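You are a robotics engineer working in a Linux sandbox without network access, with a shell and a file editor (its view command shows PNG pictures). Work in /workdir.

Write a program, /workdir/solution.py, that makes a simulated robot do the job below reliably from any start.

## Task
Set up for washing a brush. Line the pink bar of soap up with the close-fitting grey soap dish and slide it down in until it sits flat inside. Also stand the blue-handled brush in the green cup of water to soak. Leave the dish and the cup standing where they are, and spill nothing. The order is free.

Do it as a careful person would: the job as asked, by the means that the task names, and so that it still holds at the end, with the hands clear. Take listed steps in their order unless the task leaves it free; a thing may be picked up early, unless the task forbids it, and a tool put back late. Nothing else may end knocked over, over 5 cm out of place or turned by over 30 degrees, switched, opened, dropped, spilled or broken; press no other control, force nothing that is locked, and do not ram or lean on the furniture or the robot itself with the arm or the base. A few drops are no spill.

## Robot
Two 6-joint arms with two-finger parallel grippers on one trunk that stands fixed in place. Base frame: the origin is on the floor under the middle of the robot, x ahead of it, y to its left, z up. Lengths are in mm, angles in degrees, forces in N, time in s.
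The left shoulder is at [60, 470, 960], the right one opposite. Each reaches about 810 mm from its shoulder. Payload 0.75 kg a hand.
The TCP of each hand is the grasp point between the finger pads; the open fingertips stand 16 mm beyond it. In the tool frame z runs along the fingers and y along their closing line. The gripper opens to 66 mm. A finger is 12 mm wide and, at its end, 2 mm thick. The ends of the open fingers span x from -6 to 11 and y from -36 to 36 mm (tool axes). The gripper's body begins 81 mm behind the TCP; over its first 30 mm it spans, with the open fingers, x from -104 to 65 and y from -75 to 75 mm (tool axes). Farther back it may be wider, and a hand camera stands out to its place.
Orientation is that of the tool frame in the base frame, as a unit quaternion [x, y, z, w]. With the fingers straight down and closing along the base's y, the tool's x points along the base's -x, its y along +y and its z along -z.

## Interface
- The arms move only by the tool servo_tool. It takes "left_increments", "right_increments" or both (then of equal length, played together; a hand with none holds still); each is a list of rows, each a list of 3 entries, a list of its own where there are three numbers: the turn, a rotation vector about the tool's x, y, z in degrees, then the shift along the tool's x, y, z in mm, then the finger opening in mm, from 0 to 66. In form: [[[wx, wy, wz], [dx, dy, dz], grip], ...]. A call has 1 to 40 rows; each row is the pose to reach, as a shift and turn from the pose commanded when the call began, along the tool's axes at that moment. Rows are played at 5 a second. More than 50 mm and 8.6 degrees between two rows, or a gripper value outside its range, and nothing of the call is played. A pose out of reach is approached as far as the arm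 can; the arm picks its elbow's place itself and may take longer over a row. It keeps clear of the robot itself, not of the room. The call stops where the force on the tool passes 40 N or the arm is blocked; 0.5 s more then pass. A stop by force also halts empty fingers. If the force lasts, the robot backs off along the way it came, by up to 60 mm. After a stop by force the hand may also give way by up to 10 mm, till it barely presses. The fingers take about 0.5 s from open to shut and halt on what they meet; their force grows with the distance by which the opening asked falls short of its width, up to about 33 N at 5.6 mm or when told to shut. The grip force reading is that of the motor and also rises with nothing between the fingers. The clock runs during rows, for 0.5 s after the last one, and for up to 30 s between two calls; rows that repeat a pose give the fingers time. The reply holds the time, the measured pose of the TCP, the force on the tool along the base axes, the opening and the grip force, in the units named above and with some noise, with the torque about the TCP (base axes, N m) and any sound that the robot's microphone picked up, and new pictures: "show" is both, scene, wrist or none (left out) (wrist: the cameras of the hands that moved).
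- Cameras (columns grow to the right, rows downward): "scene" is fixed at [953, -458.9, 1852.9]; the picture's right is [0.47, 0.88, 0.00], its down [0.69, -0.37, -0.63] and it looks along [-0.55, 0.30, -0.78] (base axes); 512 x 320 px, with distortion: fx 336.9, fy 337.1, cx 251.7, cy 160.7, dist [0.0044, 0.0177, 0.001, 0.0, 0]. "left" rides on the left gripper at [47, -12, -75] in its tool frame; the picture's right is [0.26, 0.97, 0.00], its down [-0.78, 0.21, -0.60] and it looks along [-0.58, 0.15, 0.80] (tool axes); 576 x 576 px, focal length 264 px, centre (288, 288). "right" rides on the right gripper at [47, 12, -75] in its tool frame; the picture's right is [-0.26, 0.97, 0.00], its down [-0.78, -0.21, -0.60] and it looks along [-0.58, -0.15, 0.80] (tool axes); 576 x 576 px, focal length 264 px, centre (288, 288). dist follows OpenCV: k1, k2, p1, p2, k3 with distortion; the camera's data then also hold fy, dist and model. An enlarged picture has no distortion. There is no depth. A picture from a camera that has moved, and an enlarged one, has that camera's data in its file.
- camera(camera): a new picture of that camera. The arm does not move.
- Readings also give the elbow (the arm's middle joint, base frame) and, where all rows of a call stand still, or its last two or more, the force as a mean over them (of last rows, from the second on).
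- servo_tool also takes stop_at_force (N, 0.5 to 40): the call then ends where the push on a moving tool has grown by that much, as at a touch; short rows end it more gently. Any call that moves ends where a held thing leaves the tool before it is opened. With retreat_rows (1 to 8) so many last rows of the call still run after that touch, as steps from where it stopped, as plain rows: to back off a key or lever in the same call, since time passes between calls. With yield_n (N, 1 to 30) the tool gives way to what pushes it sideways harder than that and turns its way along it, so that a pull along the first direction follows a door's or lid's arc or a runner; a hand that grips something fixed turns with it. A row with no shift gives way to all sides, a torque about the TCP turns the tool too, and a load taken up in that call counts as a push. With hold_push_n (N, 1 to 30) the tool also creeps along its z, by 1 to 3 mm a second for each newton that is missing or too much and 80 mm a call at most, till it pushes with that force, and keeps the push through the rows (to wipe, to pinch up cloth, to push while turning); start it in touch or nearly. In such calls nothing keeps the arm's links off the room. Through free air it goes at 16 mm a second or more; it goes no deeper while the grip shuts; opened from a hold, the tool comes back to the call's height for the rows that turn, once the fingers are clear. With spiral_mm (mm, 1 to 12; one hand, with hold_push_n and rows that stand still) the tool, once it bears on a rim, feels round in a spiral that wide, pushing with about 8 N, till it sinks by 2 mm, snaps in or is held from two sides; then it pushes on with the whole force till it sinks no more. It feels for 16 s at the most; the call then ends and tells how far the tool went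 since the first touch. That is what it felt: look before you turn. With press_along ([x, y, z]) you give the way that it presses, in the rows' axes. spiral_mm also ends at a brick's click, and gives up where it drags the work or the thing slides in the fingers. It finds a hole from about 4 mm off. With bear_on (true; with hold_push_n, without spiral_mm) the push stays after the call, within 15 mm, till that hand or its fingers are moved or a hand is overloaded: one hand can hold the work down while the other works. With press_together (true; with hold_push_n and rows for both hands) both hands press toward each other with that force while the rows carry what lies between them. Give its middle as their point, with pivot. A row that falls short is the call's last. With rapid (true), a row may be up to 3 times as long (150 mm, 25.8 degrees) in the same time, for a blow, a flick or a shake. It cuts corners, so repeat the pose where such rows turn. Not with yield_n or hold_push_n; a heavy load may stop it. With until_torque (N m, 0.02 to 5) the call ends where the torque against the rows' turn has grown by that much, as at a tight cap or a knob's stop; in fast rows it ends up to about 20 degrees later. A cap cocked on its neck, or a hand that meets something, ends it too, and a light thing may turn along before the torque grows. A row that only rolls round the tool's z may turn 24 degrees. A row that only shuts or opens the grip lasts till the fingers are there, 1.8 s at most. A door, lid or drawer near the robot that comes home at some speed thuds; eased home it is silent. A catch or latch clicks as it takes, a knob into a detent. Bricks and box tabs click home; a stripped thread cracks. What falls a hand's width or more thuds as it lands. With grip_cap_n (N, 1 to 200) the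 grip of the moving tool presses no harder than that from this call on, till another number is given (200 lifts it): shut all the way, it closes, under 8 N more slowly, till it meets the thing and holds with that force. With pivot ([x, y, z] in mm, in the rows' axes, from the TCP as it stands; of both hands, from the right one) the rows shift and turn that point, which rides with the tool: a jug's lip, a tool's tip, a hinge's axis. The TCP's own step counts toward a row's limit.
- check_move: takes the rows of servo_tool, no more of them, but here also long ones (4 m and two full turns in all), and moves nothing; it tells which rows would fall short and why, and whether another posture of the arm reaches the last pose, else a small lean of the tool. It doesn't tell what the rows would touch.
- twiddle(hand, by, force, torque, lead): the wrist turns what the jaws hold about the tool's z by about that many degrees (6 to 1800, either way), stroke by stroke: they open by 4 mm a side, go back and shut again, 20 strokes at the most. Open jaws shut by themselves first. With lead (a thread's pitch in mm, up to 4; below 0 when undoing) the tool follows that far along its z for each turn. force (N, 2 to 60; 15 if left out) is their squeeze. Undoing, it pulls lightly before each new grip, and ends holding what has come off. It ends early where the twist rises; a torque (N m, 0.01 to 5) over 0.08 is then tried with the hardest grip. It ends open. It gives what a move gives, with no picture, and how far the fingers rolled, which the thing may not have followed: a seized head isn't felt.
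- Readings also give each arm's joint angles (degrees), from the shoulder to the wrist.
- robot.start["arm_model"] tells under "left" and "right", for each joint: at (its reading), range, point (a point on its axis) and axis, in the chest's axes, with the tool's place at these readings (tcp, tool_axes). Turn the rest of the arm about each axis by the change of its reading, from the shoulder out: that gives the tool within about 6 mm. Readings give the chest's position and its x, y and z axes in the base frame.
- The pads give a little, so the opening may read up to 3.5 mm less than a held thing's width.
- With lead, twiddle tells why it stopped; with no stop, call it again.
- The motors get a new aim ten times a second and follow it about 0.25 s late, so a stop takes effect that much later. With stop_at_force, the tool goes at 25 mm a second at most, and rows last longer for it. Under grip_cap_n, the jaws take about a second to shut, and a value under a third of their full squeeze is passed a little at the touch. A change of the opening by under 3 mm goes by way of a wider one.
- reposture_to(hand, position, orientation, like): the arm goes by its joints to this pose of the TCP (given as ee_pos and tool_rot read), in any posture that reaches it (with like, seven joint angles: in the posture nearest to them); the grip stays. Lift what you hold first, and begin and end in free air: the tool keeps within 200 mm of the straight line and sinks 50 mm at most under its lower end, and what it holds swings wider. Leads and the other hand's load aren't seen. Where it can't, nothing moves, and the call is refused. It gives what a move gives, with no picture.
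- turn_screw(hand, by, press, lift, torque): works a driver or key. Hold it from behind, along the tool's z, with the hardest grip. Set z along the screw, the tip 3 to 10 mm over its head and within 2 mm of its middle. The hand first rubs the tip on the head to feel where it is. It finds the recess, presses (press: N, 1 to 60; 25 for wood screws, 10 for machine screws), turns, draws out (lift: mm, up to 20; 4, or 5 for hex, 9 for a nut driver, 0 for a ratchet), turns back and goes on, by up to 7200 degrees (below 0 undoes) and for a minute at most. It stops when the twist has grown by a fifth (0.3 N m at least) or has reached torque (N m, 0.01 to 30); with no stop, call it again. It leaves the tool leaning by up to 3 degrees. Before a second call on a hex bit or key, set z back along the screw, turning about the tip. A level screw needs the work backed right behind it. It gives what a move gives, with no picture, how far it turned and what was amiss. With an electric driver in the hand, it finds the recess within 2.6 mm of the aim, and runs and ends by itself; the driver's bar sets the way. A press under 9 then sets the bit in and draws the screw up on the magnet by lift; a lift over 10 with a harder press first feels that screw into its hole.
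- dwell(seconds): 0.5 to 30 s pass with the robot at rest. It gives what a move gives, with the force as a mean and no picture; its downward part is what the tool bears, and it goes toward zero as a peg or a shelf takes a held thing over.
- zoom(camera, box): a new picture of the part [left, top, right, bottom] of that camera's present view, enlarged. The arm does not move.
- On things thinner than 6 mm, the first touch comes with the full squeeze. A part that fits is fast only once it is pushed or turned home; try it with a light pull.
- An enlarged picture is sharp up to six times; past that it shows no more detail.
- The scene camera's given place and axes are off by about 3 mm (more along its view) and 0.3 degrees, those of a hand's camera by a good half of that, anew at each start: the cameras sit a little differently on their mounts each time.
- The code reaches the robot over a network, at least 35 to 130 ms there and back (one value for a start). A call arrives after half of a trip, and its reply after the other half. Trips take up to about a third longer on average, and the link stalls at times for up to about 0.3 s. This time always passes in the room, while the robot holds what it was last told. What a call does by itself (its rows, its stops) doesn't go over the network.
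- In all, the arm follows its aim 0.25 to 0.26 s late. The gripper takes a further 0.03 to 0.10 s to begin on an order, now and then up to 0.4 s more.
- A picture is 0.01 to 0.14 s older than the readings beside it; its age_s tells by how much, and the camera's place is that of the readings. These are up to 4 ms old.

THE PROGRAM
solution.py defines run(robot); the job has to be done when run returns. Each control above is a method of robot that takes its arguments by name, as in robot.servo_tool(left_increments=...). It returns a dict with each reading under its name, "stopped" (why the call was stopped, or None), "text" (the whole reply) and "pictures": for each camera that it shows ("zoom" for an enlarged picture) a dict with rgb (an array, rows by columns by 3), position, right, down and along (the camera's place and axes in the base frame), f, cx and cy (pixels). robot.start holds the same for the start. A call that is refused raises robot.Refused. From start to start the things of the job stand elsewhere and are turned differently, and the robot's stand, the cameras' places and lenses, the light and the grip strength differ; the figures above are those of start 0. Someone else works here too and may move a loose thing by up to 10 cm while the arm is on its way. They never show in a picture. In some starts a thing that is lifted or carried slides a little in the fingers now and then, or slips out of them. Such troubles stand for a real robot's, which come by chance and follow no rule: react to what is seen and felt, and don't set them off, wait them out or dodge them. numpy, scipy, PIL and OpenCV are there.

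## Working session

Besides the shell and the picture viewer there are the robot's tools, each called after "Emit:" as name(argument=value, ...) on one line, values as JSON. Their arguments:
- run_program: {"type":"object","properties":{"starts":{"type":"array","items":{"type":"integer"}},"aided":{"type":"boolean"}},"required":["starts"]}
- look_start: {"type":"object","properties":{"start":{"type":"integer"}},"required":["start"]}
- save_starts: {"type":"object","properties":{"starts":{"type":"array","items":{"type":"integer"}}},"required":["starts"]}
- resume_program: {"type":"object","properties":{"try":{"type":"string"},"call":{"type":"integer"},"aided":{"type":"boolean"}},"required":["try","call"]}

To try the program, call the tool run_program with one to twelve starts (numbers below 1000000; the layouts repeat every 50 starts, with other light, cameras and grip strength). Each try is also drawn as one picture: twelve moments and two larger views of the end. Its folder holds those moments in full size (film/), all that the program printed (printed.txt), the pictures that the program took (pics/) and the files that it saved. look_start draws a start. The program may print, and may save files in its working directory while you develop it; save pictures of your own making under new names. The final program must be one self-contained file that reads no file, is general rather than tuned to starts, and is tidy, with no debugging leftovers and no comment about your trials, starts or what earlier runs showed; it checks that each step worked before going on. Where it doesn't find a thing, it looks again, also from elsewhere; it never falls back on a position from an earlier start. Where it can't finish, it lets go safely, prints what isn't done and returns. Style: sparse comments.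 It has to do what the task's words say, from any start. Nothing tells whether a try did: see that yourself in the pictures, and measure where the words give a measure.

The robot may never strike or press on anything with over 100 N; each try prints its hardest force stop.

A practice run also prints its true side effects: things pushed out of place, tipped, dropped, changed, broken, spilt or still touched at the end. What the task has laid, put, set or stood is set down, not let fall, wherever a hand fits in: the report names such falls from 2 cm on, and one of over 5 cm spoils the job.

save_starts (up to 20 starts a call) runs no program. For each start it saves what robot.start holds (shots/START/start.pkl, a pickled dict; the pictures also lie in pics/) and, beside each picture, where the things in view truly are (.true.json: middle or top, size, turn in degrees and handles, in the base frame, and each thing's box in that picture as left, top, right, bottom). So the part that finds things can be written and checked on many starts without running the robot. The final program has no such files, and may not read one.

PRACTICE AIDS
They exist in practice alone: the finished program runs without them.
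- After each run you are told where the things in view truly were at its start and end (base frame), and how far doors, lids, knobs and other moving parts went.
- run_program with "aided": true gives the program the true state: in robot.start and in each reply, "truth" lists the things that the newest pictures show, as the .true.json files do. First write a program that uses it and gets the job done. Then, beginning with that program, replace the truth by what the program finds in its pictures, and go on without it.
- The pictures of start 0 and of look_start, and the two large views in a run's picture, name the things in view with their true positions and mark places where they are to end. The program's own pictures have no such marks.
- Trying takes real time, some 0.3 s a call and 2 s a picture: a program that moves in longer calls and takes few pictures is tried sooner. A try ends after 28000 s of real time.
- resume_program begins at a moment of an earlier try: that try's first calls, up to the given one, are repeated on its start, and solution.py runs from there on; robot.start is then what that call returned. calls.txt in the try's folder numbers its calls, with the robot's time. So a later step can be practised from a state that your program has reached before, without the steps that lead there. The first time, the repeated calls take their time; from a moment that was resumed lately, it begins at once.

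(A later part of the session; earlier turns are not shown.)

```bash
cd /workdir; cat dev/e2.py; cat tab.py; python tab.py; cat runs/006_start10/printed.txt | head -80; ls runs/006_start10 runs/004_start10
```

```text
def run(robot):
    d=Dev(robot); out=[]
    try:
        for h in ('right','left'):
            sg=1 if h=='right' else -1
            for (rad,az,z,t,side,roll) in [(380,10,1010,0,0,0),(520,15,990,0,0,40),(660,-3,1030,40,15,-30),(600,-5,1120,85,0,0)]:
                A=Rz(az*sg); p=SH[h]+A@[rad,0,0]; p[2]=z
                R=A@Ry(180-t)@Rot.from_euler('x',side,degrees=True).as_matrix()@Rz(roll)
                r=d.call('reposture_to',hand=h,position=p.tolist(),orientation=Rot.from_matrix(R).as_quat().tolist())
                qc=ik(h,p,R); print(h,np.round(qc,1),r[h+'_joint angles'],r['clock'],r['stopped'],r[h+'_ee_pos'],p)
                out.append((h,qc.copy(),r,'rep'))
                for st in [.4]*6+[-.4]*10+[3,-3,1,1,-2]:
                    p0,R0=fk(h,qc); qc=qc+st*np.array([1,1,-1,1,1,1]); p1,R1=fk(h,qc)
                    row=[Rot.from_matrix(R0.T@R1).as_rotvec(degrees=True),R0.T@(p1-p0)]
                    n=3 if abs(st)>1.5 else 1
                    rows=[[(row[0]*(i+1)/n).tolist(),(row[1]*(i+1)/n).tolist(),66] for i in range(n)]; rows+=rows[-1:]
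                    r=d.call('servo_tool',**{h+'_increments':rows},show='none'); out.append((h,qc.copy(),r,st))
                    if r['stopped']: print('STOP',r['stopped'])
                r=d.call('dwell',seconds=2); out.append((h,qc.copy(),r,0))
            d.call('reposture_to',hand=h,position=[300,-470*sg,1160],orientation=[0,1,0,0])
    finally:
        pickle.dump(out,open('id.pkl','wb'))
import json,pickle,glob,os,numpy as np
for i in sorted(int(os.path.basename(d)) for d in glob.glob('shots/*')):
    t=json.load(open(f'shots/{i}/pics/000_scene.true.json'))['things']
    s=pickle.load(open(f'shots/{i}/start.pkl','rb'))
    out=f'{i:3d} '
    for x in t:
        if 'centre' in x and 'size' in x:
            out+=f"| {x['name'][-5:]} {[int(v) for v in x['centre']]} {[int(v) for v in x['size']]} y{x['yaw']:.0f} "
        elif 'top' in x: out+=f"| top {x['top'][2]} {x['size']} "
    print(out)
    print('       ',s['left_ee_pos'],s['right_ee_pos'],s['pictures']['scene']['position'],s['pictures']['scene']['f'], s['chest position'])
  0 |  soap [555, -266, 875] [87, 57, 30] y-43 | top 870.0 [91.0, 56.0] | brush [566, 24, 866] [188, 26, 12] y-124 | g cup [578, 333, 910] [74, 72, 100] y-23 |  dish [416, -173, 872] [125, 90, 24] y48 
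        [272.3, 99.0, 1145.6] [248.5, -662.2, 1139.3] [ 953.  -458.9 1852.9] 336.9 [0.2, 0.2, 959.9]
  1 |  soap [563, -288, 875] [87, 57, 30] y-6 | top 870.0 [91.0, 56.0] | brush [400, -2, 866] [188, 26, 12] y-70 | g cup [472, 303, 910] [74, 72, 100] y-165 |  dish [538, -132, 872] [125, 90, 24] y-61 
        [278.9, 80.6, 1145.7] [244.0, -666.1, 1139.3] [ 811.9 -538.  1881.4] 326.5 [-0.1, 0.0, 960.1]
  2 |  soap [457, -263, 875] [87, 57, 30] y29 | top 870.0 [91.0, 56.0] | brush [487, 33, 866] [188, 26, 12] y-168 | g cup [520, 174, 910] [74, 72, 100] y-138 |  dish [529, -86, 872] [125, 90, 24] y-139 
        [274.6, 95.7, 1146.5] [307.3, -175.7, 1147.4] [ 825.6  424.  1560.2] 431.9 [-0.1, 0.1, 960.0]
  3 |  soap [437, -225, 875] [87, 57, 30] y-174 | top 870.0 [91.0, 56.0] | brush [432, 129, 866] [188, 26, 12] y22 | g cup [438, 237, 910] [74, 72, 100] y-14 |  dish [522, -4, 872] [125, 90, 24] y-97 
        [300.2, 188.4, 1146.8] [282.7, -66.4, 1146.0] [ 810.3 -515.  1486.7] 328.6 [-0.0, 0.2, 960.1]
  4 |  soap [510, -252, 875] [87, 57, 30] y71 | top 870.0 [91.0, 56.0] | brush [554, 194, 866] [188, 26, 12] y179 | g cup [575, 309, 910] [74, 72, 100] y-141 |  dish [553, -12, 872] [125, 90, 24] y179 
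        [311.0, 171.6, 1146.0] [278.1, -82.8, 1145.4] [1053.3  739.7 1827.3] 431.9 [-0.0, 0.2, 959.9]
  5 |  soap [422, -210, 875] [87, 57, 30] y1 | top 870.0 [91.0, 56.0] | brush [432, 232, 866] [188, 26, 12] y-126 | g cup [557, 167, 910] [74, 72, 100] y-104 |  dish [456, -32, 872] [125, 90, 24] y-124 
        [255.2, 138.2, 1171.8] [266.4, -115.8, 1146.4] [ 817.1 -424.8 1564.8] 370.3 [-0.0, 0.2, 960.0]
  6 |  soap [402, -241, 875] [87, 57, 30] y137 | top 870.0 [91.0, 56.0] | brush [391, 263, 866] [188, 26, 12] y-105 | g cup [516, 301, 910] [74, 72, 100] y5 |  dish [542, -8, 872] [125, 90, 24] y-161 
        [296.5, 195.2, 1146.8] [282.8, -67.5, 1145.5] [1064.4  115.6 1530.4] 416.7 [-0.2, -0.0, 960.0]
  7 |  soap [510, -222, 875] [87, 57, 30] y87 | top 870.0 [91.0, 56.0] | brush [388, 292, 866] [188, 26, 12] y-76 | g cup [531, 249, 910] [74, 72, 100] y53 |  dish [461, -47, 872] [125, 90, 24] y148 | brush [620, -448, 866] [196, 50, 12] y83 
        [310.5, 170.8, 1146.6] [300.6, -470.4, 1158.2] [ 836.  -693.  1528.4] 380.0 [-0.1, 0.0, 959.9]
  8 |  soap [424, -196, 875] [87, 57, 30] y-45 | top 870.0 [91.0, 56.0] | brush [443, 162, 866] [188, 26, 12] y161 | g cup [488, 265, 910] [74, 72, 100] y-96 |  dish [544, 27, 872] [125, 90, 24] y-107 
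        [309.9, 172.1, 1146.6] [278.2, -83.5, 1145.7] [ 614.2 -555.7 1567.7] 306.5 [-0.1, 0.1, 959.8]
  9 |  soap [457, -349, 875] [87, 57, 30] y163 | top 870.0 [91.0, 56.0] | brush [468, -13, 866] [188, 26, 12] y163 | g cup [507, 128, 910] [74, 72, 100] y-130 |  dish [428, -146, 872] [125, 90, 24] y-169 
        [300.4, 469.6, 1157.7] [277.6, -220.8, 1147.0] [ 925.4  527.6 1662.3] 431.9 [-0.0, 0.2, 959.9]
 10 |  soap [394, -358, 875] [87, 57, 30] y84 | top 870.0 [91.0, 56.0] | brush [364, 51, 866] [188, 26, 12] y-71 | g cup [522, 223, 910] [74, 72, 100] y-81 |  dish [437, -177, 872] [125, 90, 24] y137 
        [300.4, 470.5, 1158.0] [258.1, -131.8, 1146.7] [1115.2 -149.5 1570.1] 431.9 [0.1, 0.4, 959.9]
 11 |  soap [590, -365, 875] [87, 57, 30] y-58 | top 870.0 [91.0, 56.0] | brush [473, 17, 866] [188, 26, 12] y78 | g cup [605, 164, 910] [74, 72, 100] y-74 |  dish [612, 2, 872] [125, 90, 24] y-53 
        [274.9, 93.6, 1145.9] [243.5, -667.1, 1138.9] [ 879.1  361.9 1659.2] 337.0 [0.1, -0.1, 960.0]
 12 |  soap [458, -185, 875] [87, 57, 30] y-164 | top 870.0 [91.0, 56.0] | brush [501, 59, 866] [188, 26, 12] y147 | g cup [542, 326, 910] [74, 72, 100] y-148 |  dish [500, -70, 872] [125, 90, 24] y0 
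        [266.1, 115.5, 1146.3] [271.9, -102.5, 1146.0] [1069.5 -277.9 1971.5] 431.9 [-0.2, 0.0, 960.0]
 13 |  soap [502, -192, 875] [87, 57, 30] y-74 | top 870.0 [91.0, 56.0] | brush [343, 200, 866] [188, 26, 12] y-101 | g cup [439, 368, 910] [74, 72, 100] y-159 |  dish [538, -3, 872] [125, 90, 24] y81 | brush [620, -498, 866] [196, 50, 12] y83 
        [310.5, 171.6, 1146.7] [300.9, -470.3, 1158.2] [ 790.5 -328.4 1808. ] 380.8 [0.1, -0.0, 960.1]
 14 |  soap [427, -245, 875] [87, 57, 30] y-170 | top 870.0 [91.0, 56.0] | brush [232, -13, 866] [188, 26, 12] y92 | g cup [389, 153, 910] [74, 72, 100] y-3 |  dish [414, -33, 872] [125, 90, 24] y61 
        [273.4, 98.0, 1145.7] [255.2, -137.9, 1146.9] [ 844.  -373.  1546.3] 340.2 [-0.1, 0.1, 959.9]
 15 |  soap [522, -328, 875] [87, 57, 30] y-91 | top 870.0 [91.0, 56.0] | brush [490, 126, 866] [188, 26, 12] y-144 | g cup [478, 394, 910] [74, 72, 100] y148 |  dish [472, -32, 872] [125, 90, 24] y-68 
        [305.9, 179.4, 1146.6] [278.8, -80.1, 1145.9] [1099.3 -304.2 1577.4] 358.9 [-0.2, 0.1, 960.1]
 16 |  soap [524, -331, 875] [87, 57, 30] y87 | top 870.0 [91.0, 56.0] | brush [386, 197, 866] [188, 26, 12] y-95 | g cup [585, 309, 910] [74, 72, 100] y28 |  dish [478, -85, 872] [125, 90, 24] y-103 
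        [266.7, 115.7, 1146.4] [273.9, -96.1, 1146.3] [ 996.  -302.2 1665.1] 344.7 [0.1, -0.1, 960.1]
 17 |  soap [462, -353, 875] [87, 57, 30] y111 | top 870.0 [91.0, 56.0] | brush [375, 85, 866] [188, 26, 12] y124 | g cup [544, 318, 910] [74, 72, 100] y16 |  dish [518, -175, 872] [125, 90, 24] y-160 
        [273.6, 98.0, 1146.3] [264.4, -119.7, 1146.2] [ 803.6  604.4 1550. ] 380.1 [-0.0, -0.1, 960.2]
 18 |  soap [426, -217, 875] [87, 57, 30] y-122 | top 870.0 [91.0, 56.0] | brush [470, 115, 866] [188, 26, 12] y137 | g cup [506, 309, 910] [74, 72, 100] y12 |  dish [568, -50, 872] [125, 90, 24] y86 
        [260.0, 128.8, 1146.8] [270.1, -106.6, 1145.7] [ 915.4  452.4 1558.9] 431.9 [-0.1, 0.0, 959.9]
 19 |  soap [472, -228, 875] [87, 57, 30] y-104 | top 870.0 [91.0, 56.0] | brush [336, 231, 866] [188, 26, 12] y-86 | g cup [483, 249, 910] [74, 72, 100] y-90 |  dish [484, -30, 872] [125, 90, 24] y-148 
        [310.6, 171.6, 1145.9] [274.4, -93.8, 1146.0] [ 925.2  427.2 1522.5] 431.9 [-0.2, 0.0, 960.0]
 20 |  soap [552, -392, 875] [87, 57, 30] y-19 | top 870.0 [91.0, 56.0] | brush [456, 120, 866] [188, 26, 12] y-118 | g cup [589, 363, 910] [74, 72, 100] y60 |  dish [533, -176, 872] [125, 90, 24] y-64 
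        [273.3, 97.1, 1145.8] [268.7, -109.3, 1145.7] [ 943.1 -310.2 1809.5] 312.5 [-0.2, 0.1, 959.9]
 21 |  soap [517, -227, 875] [87, 57, 30] y74 | top 870.0 [91.0, 56.0] | brush [471, 178, 866] [188, 26, 12] y-93 | g cup [576, 109, 910] [74, 72, 100] y43 |  dish [537, -46, 872] [125, 90, 24] y150 
        [269.8, 106.4, 1146.1] [263.0, -122.7, 1168.7] [ 796.6 -480.2 1613.9] 359.6 [0.1, 0.1, 960.1]
 22 |  soap [544, -193, 875] [87, 57, 30] y-88 | top 870.0 [91.0, 56.0] | brush [389, -59, 866] [188, 26, 12] y85 | g cup [403, 189, 910] [74, 72, 100] y-118 |  dish [513, -77, 872] [125, 90, 24] y-14 
        [266.2, 115.8, 1146.8] [308.7, -174.0, 1146.6] [ 677.7 -429.2 1703.1] 294.2 [0.2, 0.1, 959.9]
 23 |  soap [615, -394, 875] [87, 57, 30] y-46 | top 870.0 [91.0, 56.0] | brush [484, 148, 866] [188, 26, 12] y170 | g cup [613, 383, 910] [74, 72, 100] y146 |  dish [504, 21, 872] [125, 90, 24] y-25 
        [268.1, 111.3, 1146.0] [273.1, -98.7, 1145.7] [ 913.7 -502.5 1776.5] 272.4 [-0.1, -0.2, 960.0]
 24 |  soap [451, -408, 875] [87, 57, 30] y172 | top 870.0 [91.0, 56.0] | brush [402, 159, 866] [188, 26, 12] y-84 | g cup [559, 288, 910] [74, 72, 100] y-124 |  dish [526, -49, 872] [125, 90, 24] y52 
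        [277.6, 85.0, 1145.6] [273.8, -96.6, 1146.2] [1088.8  290.8 1515.7] 431.9 [-0.0, -0.1, 960.0]
 25 |  soap [304, -307, 875] [87, 57, 30] y-143 | top 870.0 [91.0, 56.0] | brush [265, 227, 866] [188, 26, 12] y-128 | g cup [398, 169, 910] [74, 72, 100] y160 |  dish [355, -84, 872] [125, 90, 24] y145 
        [273.8, 97.8, 1146.1] [255.5, -135.9, 1147.5] [ 848.3 -426.2 1500.9] 371.5 [-0.0, 0.0, 960.1]
 26 |  soap [519, -287, 875] [87, 57, 30] y-142 | top 870.0 [91.0, 56.0] | brush [428, 204, 866] [188, 26, 12] y-77 | g cup [596, 307, 910] [74, 72, 100] y-176 |  dish [445, -74, 872] [125, 90, 24] y-157 
        [260.0, 129.5, 1146.8] [267.5, -111.7, 1146.7] [ 903.5  567.5 1524.6] 401.2 [0.0, -0.1, 960.1]
 27 |  soap [564, -316, 875] [87, 57, 30] y-112 | top 870.0 [91.0, 56.0] | brush [397, -41, 866] [188, 26, 12] y73 | g cup [512, 319, 910] [74, 72, 100] y81 |  dish [514, 34, 872] [125, 90, 24] y-102 
        [271.3, 104.1, 1146.1] [271.3, -103.8, 1146.4] [ 841.4 -370.1 1783. ] 284.9 [0.0, 0.2, 960.0]
 28 |  soap [416, -265, 875] [87, 57, 30] y120 | top 870.0 [91.0, 56.0] | brush [436, -6, 866] [188, 26, 12] y85 | g cup [508, 190, 910] [74, 72, 100] y65 |  dish [529, -205, 872] [125, 90, 24] y-93 
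        [300.0, 469.6, 1157.9] [293.8, -198.3, 1147.3] [ 938.4  812.2 1908.5] 431.9 [-0.1, -0.1, 960.0]
 29 |  soap [416, -266, 875] [87, 57, 30] y72 | top 870.0 [91.0, 56.0] | brush [413, 4, 866] [188, 26, 12] y70 | g cup [501, 389, 910] [74, 72, 100] y-4 |  dish [543, 95, 872] [125, 90, 24] y-50 
        [291.3, 202.2, 1147.1] [279.0, -81.1, 1145.4] [ 906.6  551.6 2066. ] 431.9 [0.2, 0.1, 960.2]
 30 |  soap [534, -445, 875] [87, 57, 30] y-164 | top 870.0 [91.0, 56.0] | brush [504, 37, 866] [188, 26, 12] y-106 | g cup [552, 312, 910] [74, 72, 100] y108 |  dish [496, -157, 872] [125, 90, 24] y-146 
        [300.8, 470.5, 1158.4] [302.9, -184.4, 1146.8] [1157.6  785.  1866.4] 431.9 [0.1, 0.0, 960.0]
 31 |  soap [525, -219, 875] [87, 57, 30] y-69 | top 870.0 [91.0, 56.0] | brush [439, 68, 866] [188, 26, 12] y158 | g cup [489, 201, 910] [74, 72, 100] y69 |  dish [400, -69, 872] [125, 90, 24] y-44 
        [258.1, 132.9, 1146.8] [267.5, -112.4, 1145.7] [1063.6  120.4 1501.2] 431.9 [0.1, -0.0, 960.1]
 32 |  soap [558, -432, 875] [87, 57, 30] y105 | top 870.0 [91.0, 56.0] | brush [408, 285, 866] [188, 26, 12] y-87 | g cup [565, 310, 910] [74, 72, 100] y-11 |  dish [445, -37, 872] [125, 90, 24] y-12 
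        [261.4, 127.1, 1146.6] [273.2, -98.3, 1146.1] [ 912.7 -696.6 1565.1] 293.6 [0.2, -0.1, 959.9]
 33 |  soap [586, -222, 875] [87, 57, 30] y72 | top 870.0 [91.0, 56.0] | brush [438, 176, 866] [188, 26, 12] y-90 | g cup [615, 182, 910] [74, 72, 100] y-112 |  dish [556, -34, 872] [125, 90, 24] y97 
        [305.8, 179.4, 1147.4] [264.0, -645.5, 1140.6] [ 863.3 -791.9 1667.6] 412.4 [0.0, -0.1, 960.0]
 34 |  soap [417, -278, 875] [87, 57, 30] y-117 | top 870.0 [91.0, 56.0] | brush [410, 211, 866] [188, 26, 12] y-84 | g cup [561, 152, 910] [74, 72, 100] y-103 |  dish [424, -102, 872] [125, 90, 24] y-128 
        [274.8, 94.2, 1146.0] [270.9, -105.1, 1146.0] [ 603.4  421.2 1749.1] 384.1 [-0.1, -0.0, 959.9]
 35 |  soap [579, -139, 875] [87, 57, 30] y-10 | top 870.0 [91.0, 56.0] | brush [437, 204, 866] [188, 26, 12] y121 | g cup [541, 430, 910] [74, 72, 100] y153 |  dish [515, -14, 872] [125, 90, 24] y-33 
        [298.9, 190.8, 1147.3] [300.6, -470.1, 1158.3] [1093.9 -313.  1645.7] 357.5 [0.0, -0.0, 959.9]
 36 |  soap [523, -197, 875] [87, 57, 30] y153 | top 870.0 [91.0, 56.0] | brush [404, 170, 866] [188, 26, 12] y-169 | g cup [511, 294, 910] [74, 72, 100] y56 |  dish [526, 9, 872] [125, 90, 24] y-79 
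        [259.2, 131.2, 1168.8] [271.6, -102.1, 1145.9] [ 960.7 -307.1 1577.4] 328.4 [-0.0, 0.1, 959.9]
 37 |  soap [537, -379, 875] [87, 57, 30] y16 | top 870.0 [91.0, 56.0] | brush [461, 113, 866] [188, 26, 12] y44 | g cup [521, 362, 910] [74, 72, 100] y57 |  dish [525, -45, 872] [125, 90, 24] y-19 
        [259.1, 131.5, 1167.4] [261.8, -125.7, 1146.5] [ 963.  -509.5 1642.7] 300.0 [-0.2, 0.0, 960.1]
 38 |  soap [509, -386, 875] [87, 57, 30] y5 | top 870.0 [91.0, 56.0] | brush [380, 194, 866] [188, 26, 12] y-90 | g cup [499, 220, 910] [74, 72, 100] y40 |  dish [408, -14, 872] [125, 90, 24] y-99 
        [263.6, 121.8, 1146.3] [271.9, -102.1, 1145.9] [ 772.9  574.7 1548.4] 407.3 [-0.0, 0.0, 959.9]
 39 |  soap [580, -384, 875] [87, 57, 30] y-76 | top 870.0 [91.0, 56.0] | brush [474, 75, 866] [188, 26, 12] y167 | g cup [549, 249, 910] [74, 72, 100] y-176 |  dish [529, -56, 872] [125, 90, 24] y95 
        [276.1, 90.6, 1145.1] [260.6, -127.1, 1146.4] [ 751.   345.4 1807.4] 377.3 [0.0, -0.0, 959.9]
 40 |  soap [485, -215, 875] [87, 57, 30] y157 | top 870.0 [91.0, 56.0] | brush [536, 305, 866] [188, 26, 12] y-94 | g cup [618, 112, 910] [74, 72, 100] y-58 |  dish [473, -10, 872] [125, 90, 24] y109 
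        [304.5, 180.8, 1146.8] [277.8, -84.7, 1145.6] [1111.7  670.3 1867.2] 431.9 [0.1, 0.2, 960.0]
 41 |  soap [550, -207, 875] [87, 57, 30] y-80 | top 870.0 [91.0, 56.0] | brush [353, 148, 866] [188, 26, 12] y-86 | g cup [449, 352, 910] [74, 72, 100] y-27 |  dish [469, -46, 872] [125, 90, 24] y108 | brush [620, -498, 866] [196, 50, 12] y83 
        [307.6, 177.0, 1147.5] [300.8, -470.3, 1158.0] [ 301.3 -601.  1783.7] 340.3 [0.1, -0.1, 960.0]
 42 |  soap [499, -255, 875] [87, 57, 30] y122 | top 870.0 [91.0, 56.0] | brush [392, 109, 866] [188, 26, 12] y-100 | g cup [581, 229, 910] [74, 72, 100] y-153 |  dish [568, -65, 872] [125, 90, 24] y-56 
        [255.9, 137.0, 1146.4] [276.1, -89.7, 1146.2] [ 735.6  594.7 1526.7] 402.9 [0.0, 0.1, 960.0]
 43 |  soap [507, -79, 875] [87, 57, 30] y173 | top 870.0 [91.0, 56.0] | brush [447, 122, 866] [188, 26, 12] y171 | g cup [446, 306, 910] [74, 72, 100] y95 |  dish [382, -97, 872] [125, 90, 24] y-1 | brush [620, -448, 866] [196, 50, 12] y83 
        [305.8, 179.1, 1147.1] [300.4, -470.1, 1158.1] [ 340.8 -571.  1803.9] 407.7 [-0.0, 0.0, 960.1]
 44 |  soap [326, -262, 875] [87, 57, 30] y-160 | top 870.0 [91.0, 56.0] | brush [309, 273, 866] [188, 26, 12] y-122 | g cup [432, 254, 910] [74, 72, 100] y73 |  dish [429, -71, 872] [125, 90, 24] y94 
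        [301.8, 186.0, 1147.1] [279.8, -76.9, 1145.9] [ 613.   431.5 1737.4] 401.7 [-0.1, 0.1, 960.0]
 45 |  soap [491, -320, 875] [87, 57, 30] y71 | top 870.0 [91.0, 56.0] | brush [374, 126, 866] [188, 26, 12] y-90 | g cup [579, 329, 910] [74, 72, 100] y-87 |  dish [479, -181, 872] [125, 90, 24] y-43 
        [264.0, 120.5, 1146.9] [258.1, -132.2, 1146.7] [1114.    35.8 1575.5] 410.9 [0.1, 0.2, 959.9]
 46 |  soap [572, -168, 875] [87, 57, 30] y-127 | top 870.0 [91.0, 56.0] | brush [535, 318, 866] [188, 26, 12] y-142 | g cup [521, 193, 910] [74, 72, 100] y-100 |  dish [435, 48, 872] [125, 90, 24] y-153 
        [301.0, 186.9, 1146.9] [287.3, -614.5, 1137.5] [ 766.9 -675.7 1815.6] 431.9 [-0.0, 0.1, 960.0]
 47 |  soap [548, -390, 875] [87, 57, 30] y-24 | top 870.0 [91.0, 56.0] | brush [410, 238, 866] [188, 26, 12] y-102 | g cup [517, 166, 910] [74, 72, 100] y-25 |  dish [471, -84, 872] [125, 90, 24] y96 
        [280.2, 78.6, 1146.0] [264.4, -119.3, 1146.4] [ 918.9  362.1 1714.2] 431.9 [-0.1, 0.1, 960.1]
 48 |  soap [626, -204, 875] [87, 57, 30] y-59 | top 870.0 [91.0, 56.0] | brush [586, 94, 866] [188, 26, 12] y102 | g cup [556, 247, 910] [74, 72, 100] y107 |  dish [600, -70, 872] [125, 90, 24] y0 
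        [308.8, 174.3, 1167.0] [272.6, -98.1, 1145.9] [ 994.3 -332.9 1633.9] 333.2 [-0.1, 0.0, 960.1]
 49 |  soap [573, -303, 875] [87, 57, 30] y-92 | top 870.0 [91.0, 56.0] | brush [496, 130, 866] [188, 26, 12] y144 | g cup [433, 293, 910] [74, 72, 100] y174 
        [274.7, 94.3, 1146.6] [257.8, -653.0, 1163.3] [1069.7  316.4 1602.8] 431.9 [-0.0, 0.1, 960.1]
right [10.   4.6 94.   0.  81.5 -0. ] [10.3, 6.7, 0.0, 93.7, 0.0, 81.8, 0.3] 1.7 None [436.0, -402.0, 997.4] [ 434.22694614 -404.01369249 1010.        ]
right [15.  34.9 51.7  0.  93.4 40. ] [14.9, 35.0, 0.0, 53.0, -0.1, 93.0, 39.6] 27.1 None [560.3, -337.4, 982.9] [ 562.28142967 -335.41409655  990.        ]
right [  2.5  40.4  44.3 -21.8  58.6 -13.7] [2.6, 40.8, 0.0, 45.2, -21.4, 59.0, -13.4] 52.5 None [716.4, -502.6, 1017.6] [ 719.09549294 -504.54173112 1030.        ]
right [ -5.   11.8  98.5   0.  -15.3   0. ] [-5.0, 14.3, 0.0, 98.3, -1.5, -14.8, 1.2] 78.8 None [664.4, -521.8, 1092.8] [ 657.71681886 -522.29344565 1120.        ]
left [-10.    4.6  94.   -0.   81.5   0. ] [9.7, 4.7, 0.0, 93.7, 0.2, 82.0, -0.3] 107.5 None [433.8, 405.3, 1010.5] [ 434.22694614  404.01369249 1010.        ]
left [-15.   34.9  51.7  -0.   93.4  40. ] [14.9, 35.2, 0.0, 52.5, -0.1, 93.5, -39.6] 132.9 None [560.0, 337.5, 983.1] [562.28142967 335.41409655 990.        ]
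left [  8.5  40.4  44.3 -21.8  58.6 -13.7] [-8.4, 40.7, 0.0, 45.2, 21.4, 59.0, 13.5] 158.1 None [716.4, 504.0, 1018.3] [ 719.09549294  504.54173112 1030.        ]
left [  5.   11.8  98.5   0.  -15.3   0. ] [-5.2, 14.3, 0.0, 98.3, -0.7, -14.7, 0.7] 184.3 None [664.0, 524.7, 1094.0] [ 657.71681886  522.29344565 1120.        ]
runs/004_start10:
calls.txt
film
film.png
log.pkl
pics
printed.txt
solution.py

runs/006_start10:
calls.txt
film
film.png
id.pkl
pics
printed.txt
solution.py
```

View /workdir/start0/pics/000_scene.png

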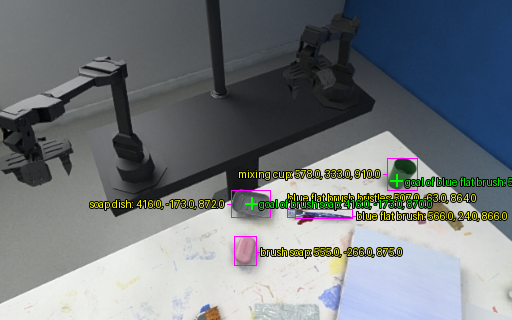

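View /workdir/w0.png

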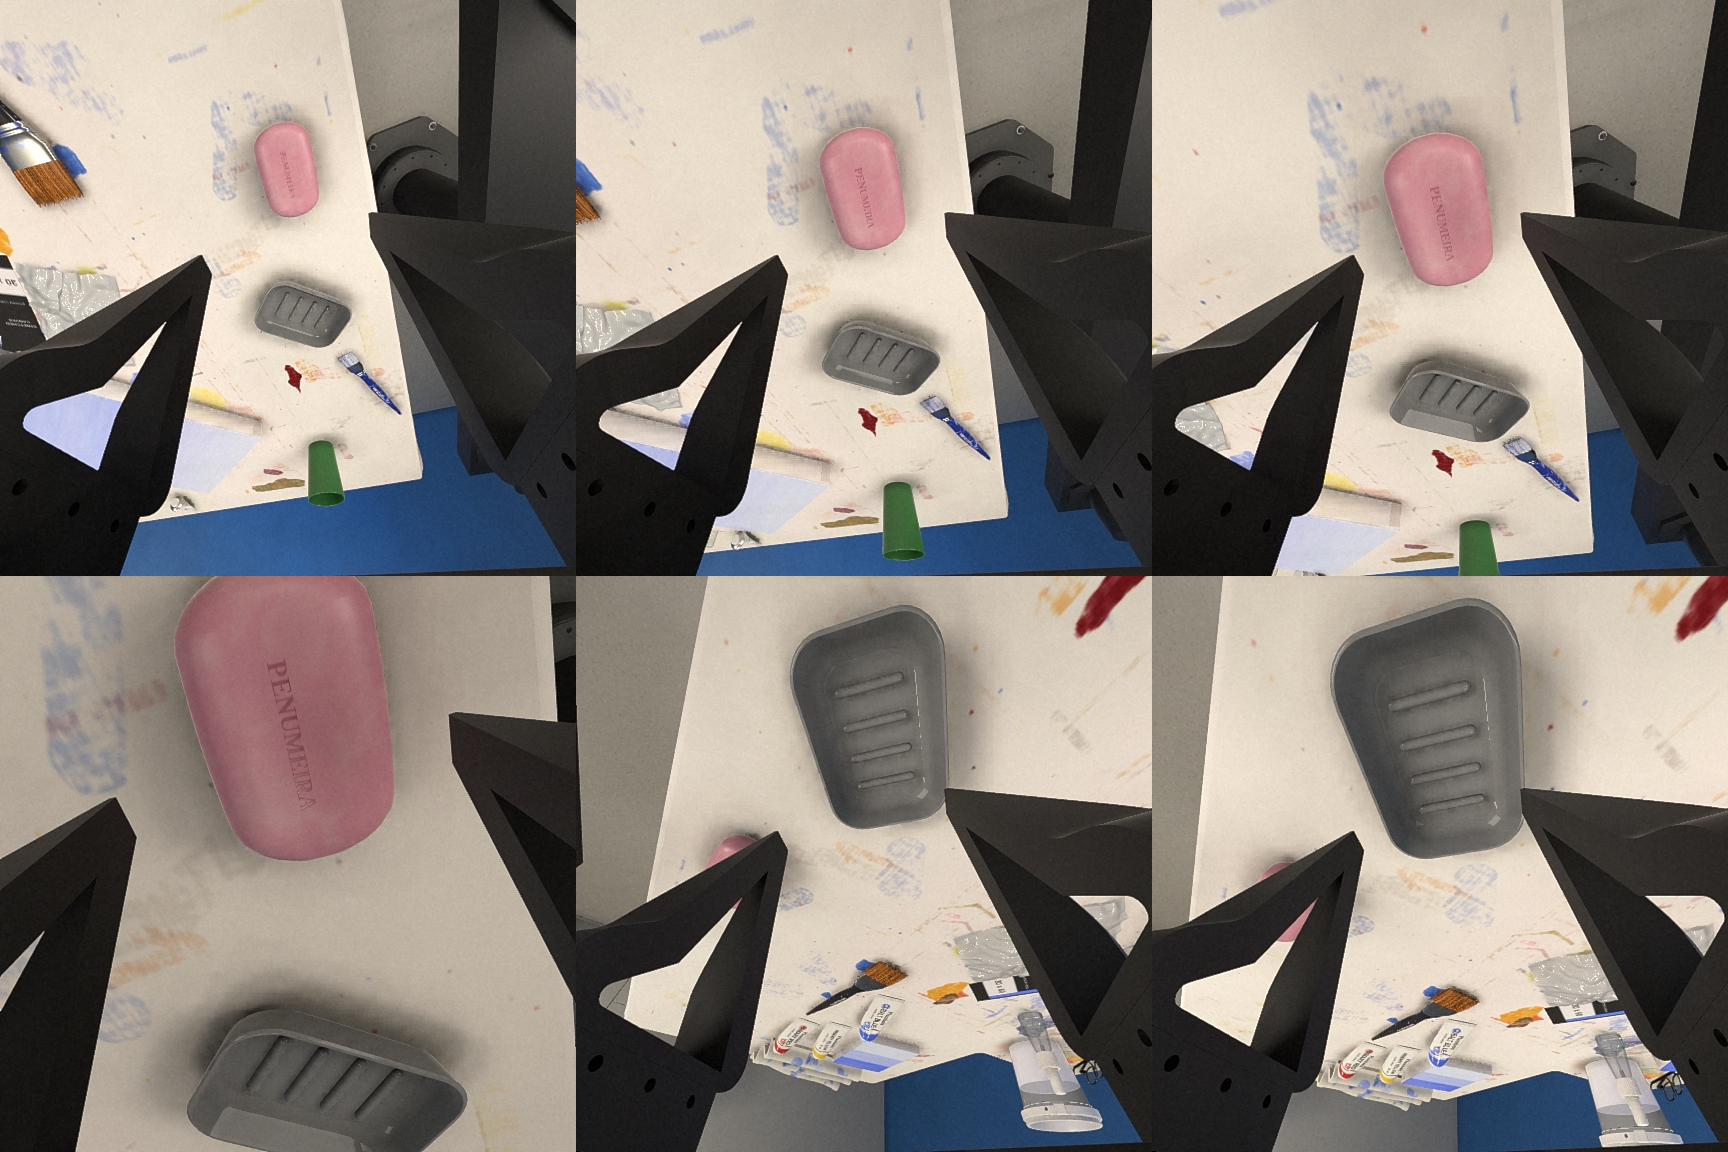

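View /workdir/w1.png

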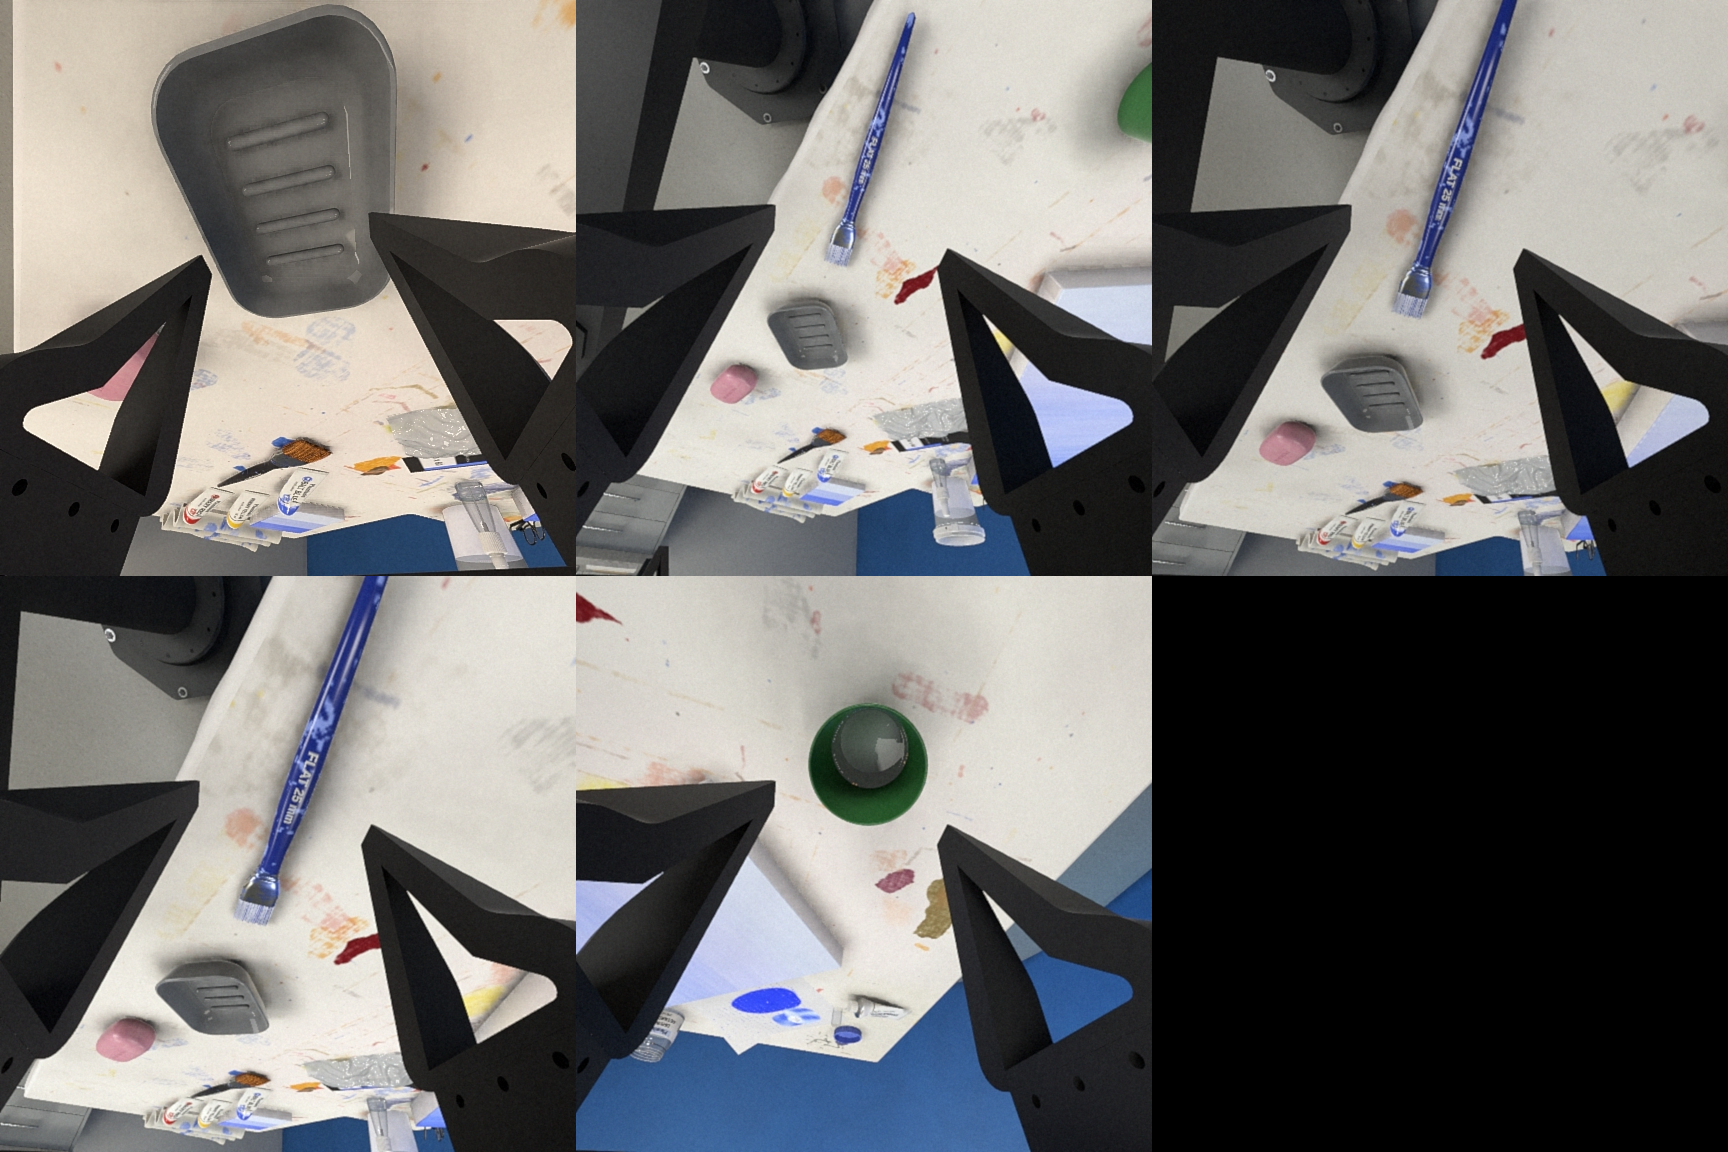

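```bash
cd /workdir; cat dev/e1.py; cat dev/t1.py dev/t2.py; python -c "
import pickle
L=pickle.load(open('runs/004_start10/log.pkl','rb'))
for t,r in L: print(t, list(r.get('pictures',{})), r.get('clock'))
print(L[0][1].keys()); print(L[-1][1].keys()); print(L[-1][1]['text']); print(L[1][1]['text']); print(L[1][1].keys())
"; cat runs/004_start10/calls.txt | head -40; python -c "
import json; print(json.dumps(json.load(open('/workdir/shots/10/pics/000_scene.true.json')),indent=0)[:3000])"
```

```text
def run(robot):
    d=Dev(robot); print(robot.start['truth']); T=truth(robot.start)
    try:
        for k in T:
            r=d.zoom_at(T[k][0],130 if k=='brush' else 90,'zoom_'+k); print(r['text']); print({a:(b if a!='rgb' else b.shape) for a,b in r['pictures']['zoom'].items()})
        s,sy=T['soap']; u=ax(sy)
        if u[0]<0:u=-u
        R=frame(-UP,np.cross(UP,u))
        for z in (1080,1000,950):
            r=d.step('right',[s[0],s[1],z],R,tag='soap%d'%z,show='wrist')
        print(r['text']); print(r['truth'])
        r=d.call('zoom','wz',camera='right',box=[144,144,432,432]); print({a:(b if a!='rgb' else b.shape) for a,b in r['pictures']['zoom'].items()})
        d.zoom_at(s+[0,0,60],120,'zoom_hand')
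        s,sy=T['dish']; u=ax(sy)
        if u[0]<0:u=-u
        R=frame(-UP,np.cross(UP,u))
        for z in (1000,950,920):
            r=d.step('right',[s[0],s[1],z],R,tag='dish%d'%z,show='wrist')
        r=d.step('right',[400,-400,1100],frame(-UP,[0,1,0]),tag='away',show='none')
        s,sy=T['brush']; u=ax(sy)
        if u[0]<0:u=-u
        R=frame(-UP,np.cross(UP,u))
        for z in (1050,980,920):
            r=d.step('left',[s[0],s[1],z],R,tag='brush%d'%z,show='wrist')
        r=d.step('left',[s[0],s[1],1050],R,tag='up',show='none')
        s,sy=T['cup']
        r=d.step('left',[s[0],s[1],1050],frame(-UP,[0,1,0]),tag='cup',show='both')
    finally:
        d.save()
import sys; sys.path.insert(0,'dev')
from reg import *
np.set_printoptions(precision=1,suppress=True,linewidth=200)
L=pickle.load(open('runs/004_start10/log.pkl','rb'))
tm=TableMap()
for t,r in L:
    if t.startswith('zoom_'): tm.add(View(r['pictures']['zoom']))
for t,r in L:
    for h in ('left','right'):
        if h in r['pictures']:
            t0=time.time()
            o=locate(tm,View(r['pictures'][h]),np.array(r[h+'_ee_pos']))
            print(t,h,o,round(time.time()-t0,1),r[h+'_joint angles'])
import pickle,numpy as np,sys
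np.set_printoptions(precision=2,suppress=True,linewidth=220,floatmode='fixed')
exec(open('dev/base0.py').read()); exec(open('dev/kin.py').read())
out=pickle.load(open(sys.argv[1]+'/id.pkl','rb'))
for h,qc,r,st in out[:int(sys.argv[2])]:
    q=joints(r,h); p,R,pts,axs=fk(h,q,True)
    F=np.array(r[h+'_wrist_force']); T=np.array(r[h+'_torque'])
    tau=np.array([np.cross(a,(p-o)/1000)@F+a@T for o,a in zip(pts,axs)])
    print(h[0],f'{st:>5}',q-qc,' tau',tau,' F',F)
start ['scene', 'right', 'left'] 0.0
zoom_soap ['zoom'] None
zoom_dish ['zoom'] None
zoom_brush ['zoom'] None
zoom_cup ['zoom'] None
soap1080 ['right'] 3.6
soap1000 ['right'] 4.9
soap950 ['right'] 6.1
wz ['zoom'] None
zoom_hand ['zoom'] None
dish1000 ['right'] 10.8
dish950 ['right'] 11.9
dish920 ['right'] 12.9
away [] 15.5
brush1050 ['left'] 18.8
brush980 ['left'] 20.0
brush920 ['left'] 21.2
up [] 22.7
cup ['scene', 'left'] 25.7
dict_keys(['stopped', 'text', 'clock', 'left_ee_pos', 'left_tool_rot', 'left_wrist_force', 'left_torque', 'left_finger_gap', 'left_finger_force', 'left_joint angles', 'left_elbow', 'right_ee_pos', 'right_tool_rot', 'right_wrist_force', 'right_torque', 'right_finger_gap', 'right_finger_force', 'right_joint angles', 'right_elbow', 'chest position', 'chest axes', 'truth', 'pictures', 'arm_model'])
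dict_keys(['stopped', 'text', 'clock', 'left_ee_pos', 'left_tool_rot', 'left_wrist_force', 'left_torque', 'left_finger_gap', 'left_finger_force', 'left_joint angles', 'left_elbow', 'right_ee_pos', 'right_tool_rot', 'right_wrist_force', 'right_torque', 'right_finger_gap', 'right_finger_force', 'right_joint angles', 'right_elbow', "left joints allow a turn about the tool's z of", 'chest position', 'chest axes', 'truth', 'pictures'])
clock: 25.7
left_ee_pos: [521.0, 223.6, 1048.5]
left_tool_rot: [-0.001, 1.0, -0.003, -0.003]
left_wrist_force: [-28.2, 14.9, -12.3]
left_torque: [-0.07, -0.38, -0.01]
left_finger_gap: 66.0
left_finger_force: 0.1
left_joint angles: [28.0, 40.3, 0.0, 30.6, 0.5, 109.2, 28.1]
left_elbow: [272.0, 357.7, 1149.9]
right_ee_pos: [403.2, -397.4, 1087.8]
right_tool_rot: [0.001, 1.0, -0.003, -0.016]
right_wrist_force: [5.1, 0.8, -3.8]
right_torque: [0.09, -0.19, -0.02]
right_finger_gap: 66.0
right_finger_force: 0.0
right_joint angles: [11.9, -0.2, 0.0, 85.0, 0.0, 97.1, 12.0]
right_elbow: [117.0, -458.2, 1260.0]
left joints allow a turn about the tool's z of: [200.0, -140.0]
chest position: [0.1, 0.4, 959.9]
chest axes: [[1.0, 0.0, 0.0], [0.0, 1.0, 0.0], [0.0, 0.0, 1.0]]
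4.22 times; it has an f, cx and cy of its own
dict_keys(['stopped', 'text', '4.22 times; it has an f, cx and cy of its own', 'truth', 'pictures'])
1 0.1 s zoom
2 0.1 s zoom
3 0.2 s zoom
4 0.2 s zoom
5 3.6 s servo_tool
6 4.9 s servo_tool
7 6.1 s servo_tool
8 6.2 s zoom
9 6.2 s zoom
10 10.8 s servo_tool
11 11.9 s servo_tool
12 12.9 s servo_tool
13 15.5 s servo_tool
14 18.8 s servo_tool
15 20.0 s servo_tool
16 21.2 s servo_tool
17 22.7 s servo_tool
18 25.7 s servo_tool
{
"time_s": 0.0,
"things": [
{
"name": "brush soap",
"centre": [
394.0,
-358.0,
875.0
],
"size": [
87.0,
57.0,
30.0
],
"yaw": 84.0,
"tilt": 0,
"foot_top_z": [
860.0,
890.0
],
"box": [
72,
238,
116,
262
]
},
{
"name": "soap dish",
"top": [
437.0,
-177.0,
870.0
],
"size": [
91.0,
56.0
],
"yaw": 137.0
},
{
"name": "blue flat brush",
"centre": [
364.0,
51.0,
866.0
],
"size": [
188.0,
26.0,
12.0
],
"yaw": -71.0,
"tilt": 1,
"foot_top_z": [
858.0,
874.0
],
"box": [
236,
205,
306,
237
]
},
{
"name": "mixing cup",
"centre": [
522.0,
223.0,
910.0
],
"size": [
74.0,
72.0,
100.0
],
"yaw": -81.0,
"tilt": 0,
"foot_top_z": [
860.0,
960.0
],
"box": [
354,
213,
393,
269
]
},
{
"name": "blue flat brush bristles",
"centre": [
398.0,
-49.0,
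864.0
],
"moves": "turns",
"axis": [
0.95,
0.32,
0.0
],
"pivot": [
394.0,
-39.0,
864.0
],
"now": 0.4,
"shut_open": [
0.0,
55.0
],
"box": [
226,
229,
242,
241
]
},
{
"name": "soap dish",
"centre": [
437.0,
-177.0,
872.0
],
"size": [
125.0,
90.0,
24.0
],
"yaw": 137.0,
"tilt": 0,
"foot_top_z": [
860.0,
884.0
],
"box": [
149,
228,
208,
276
]
}
]
}
```

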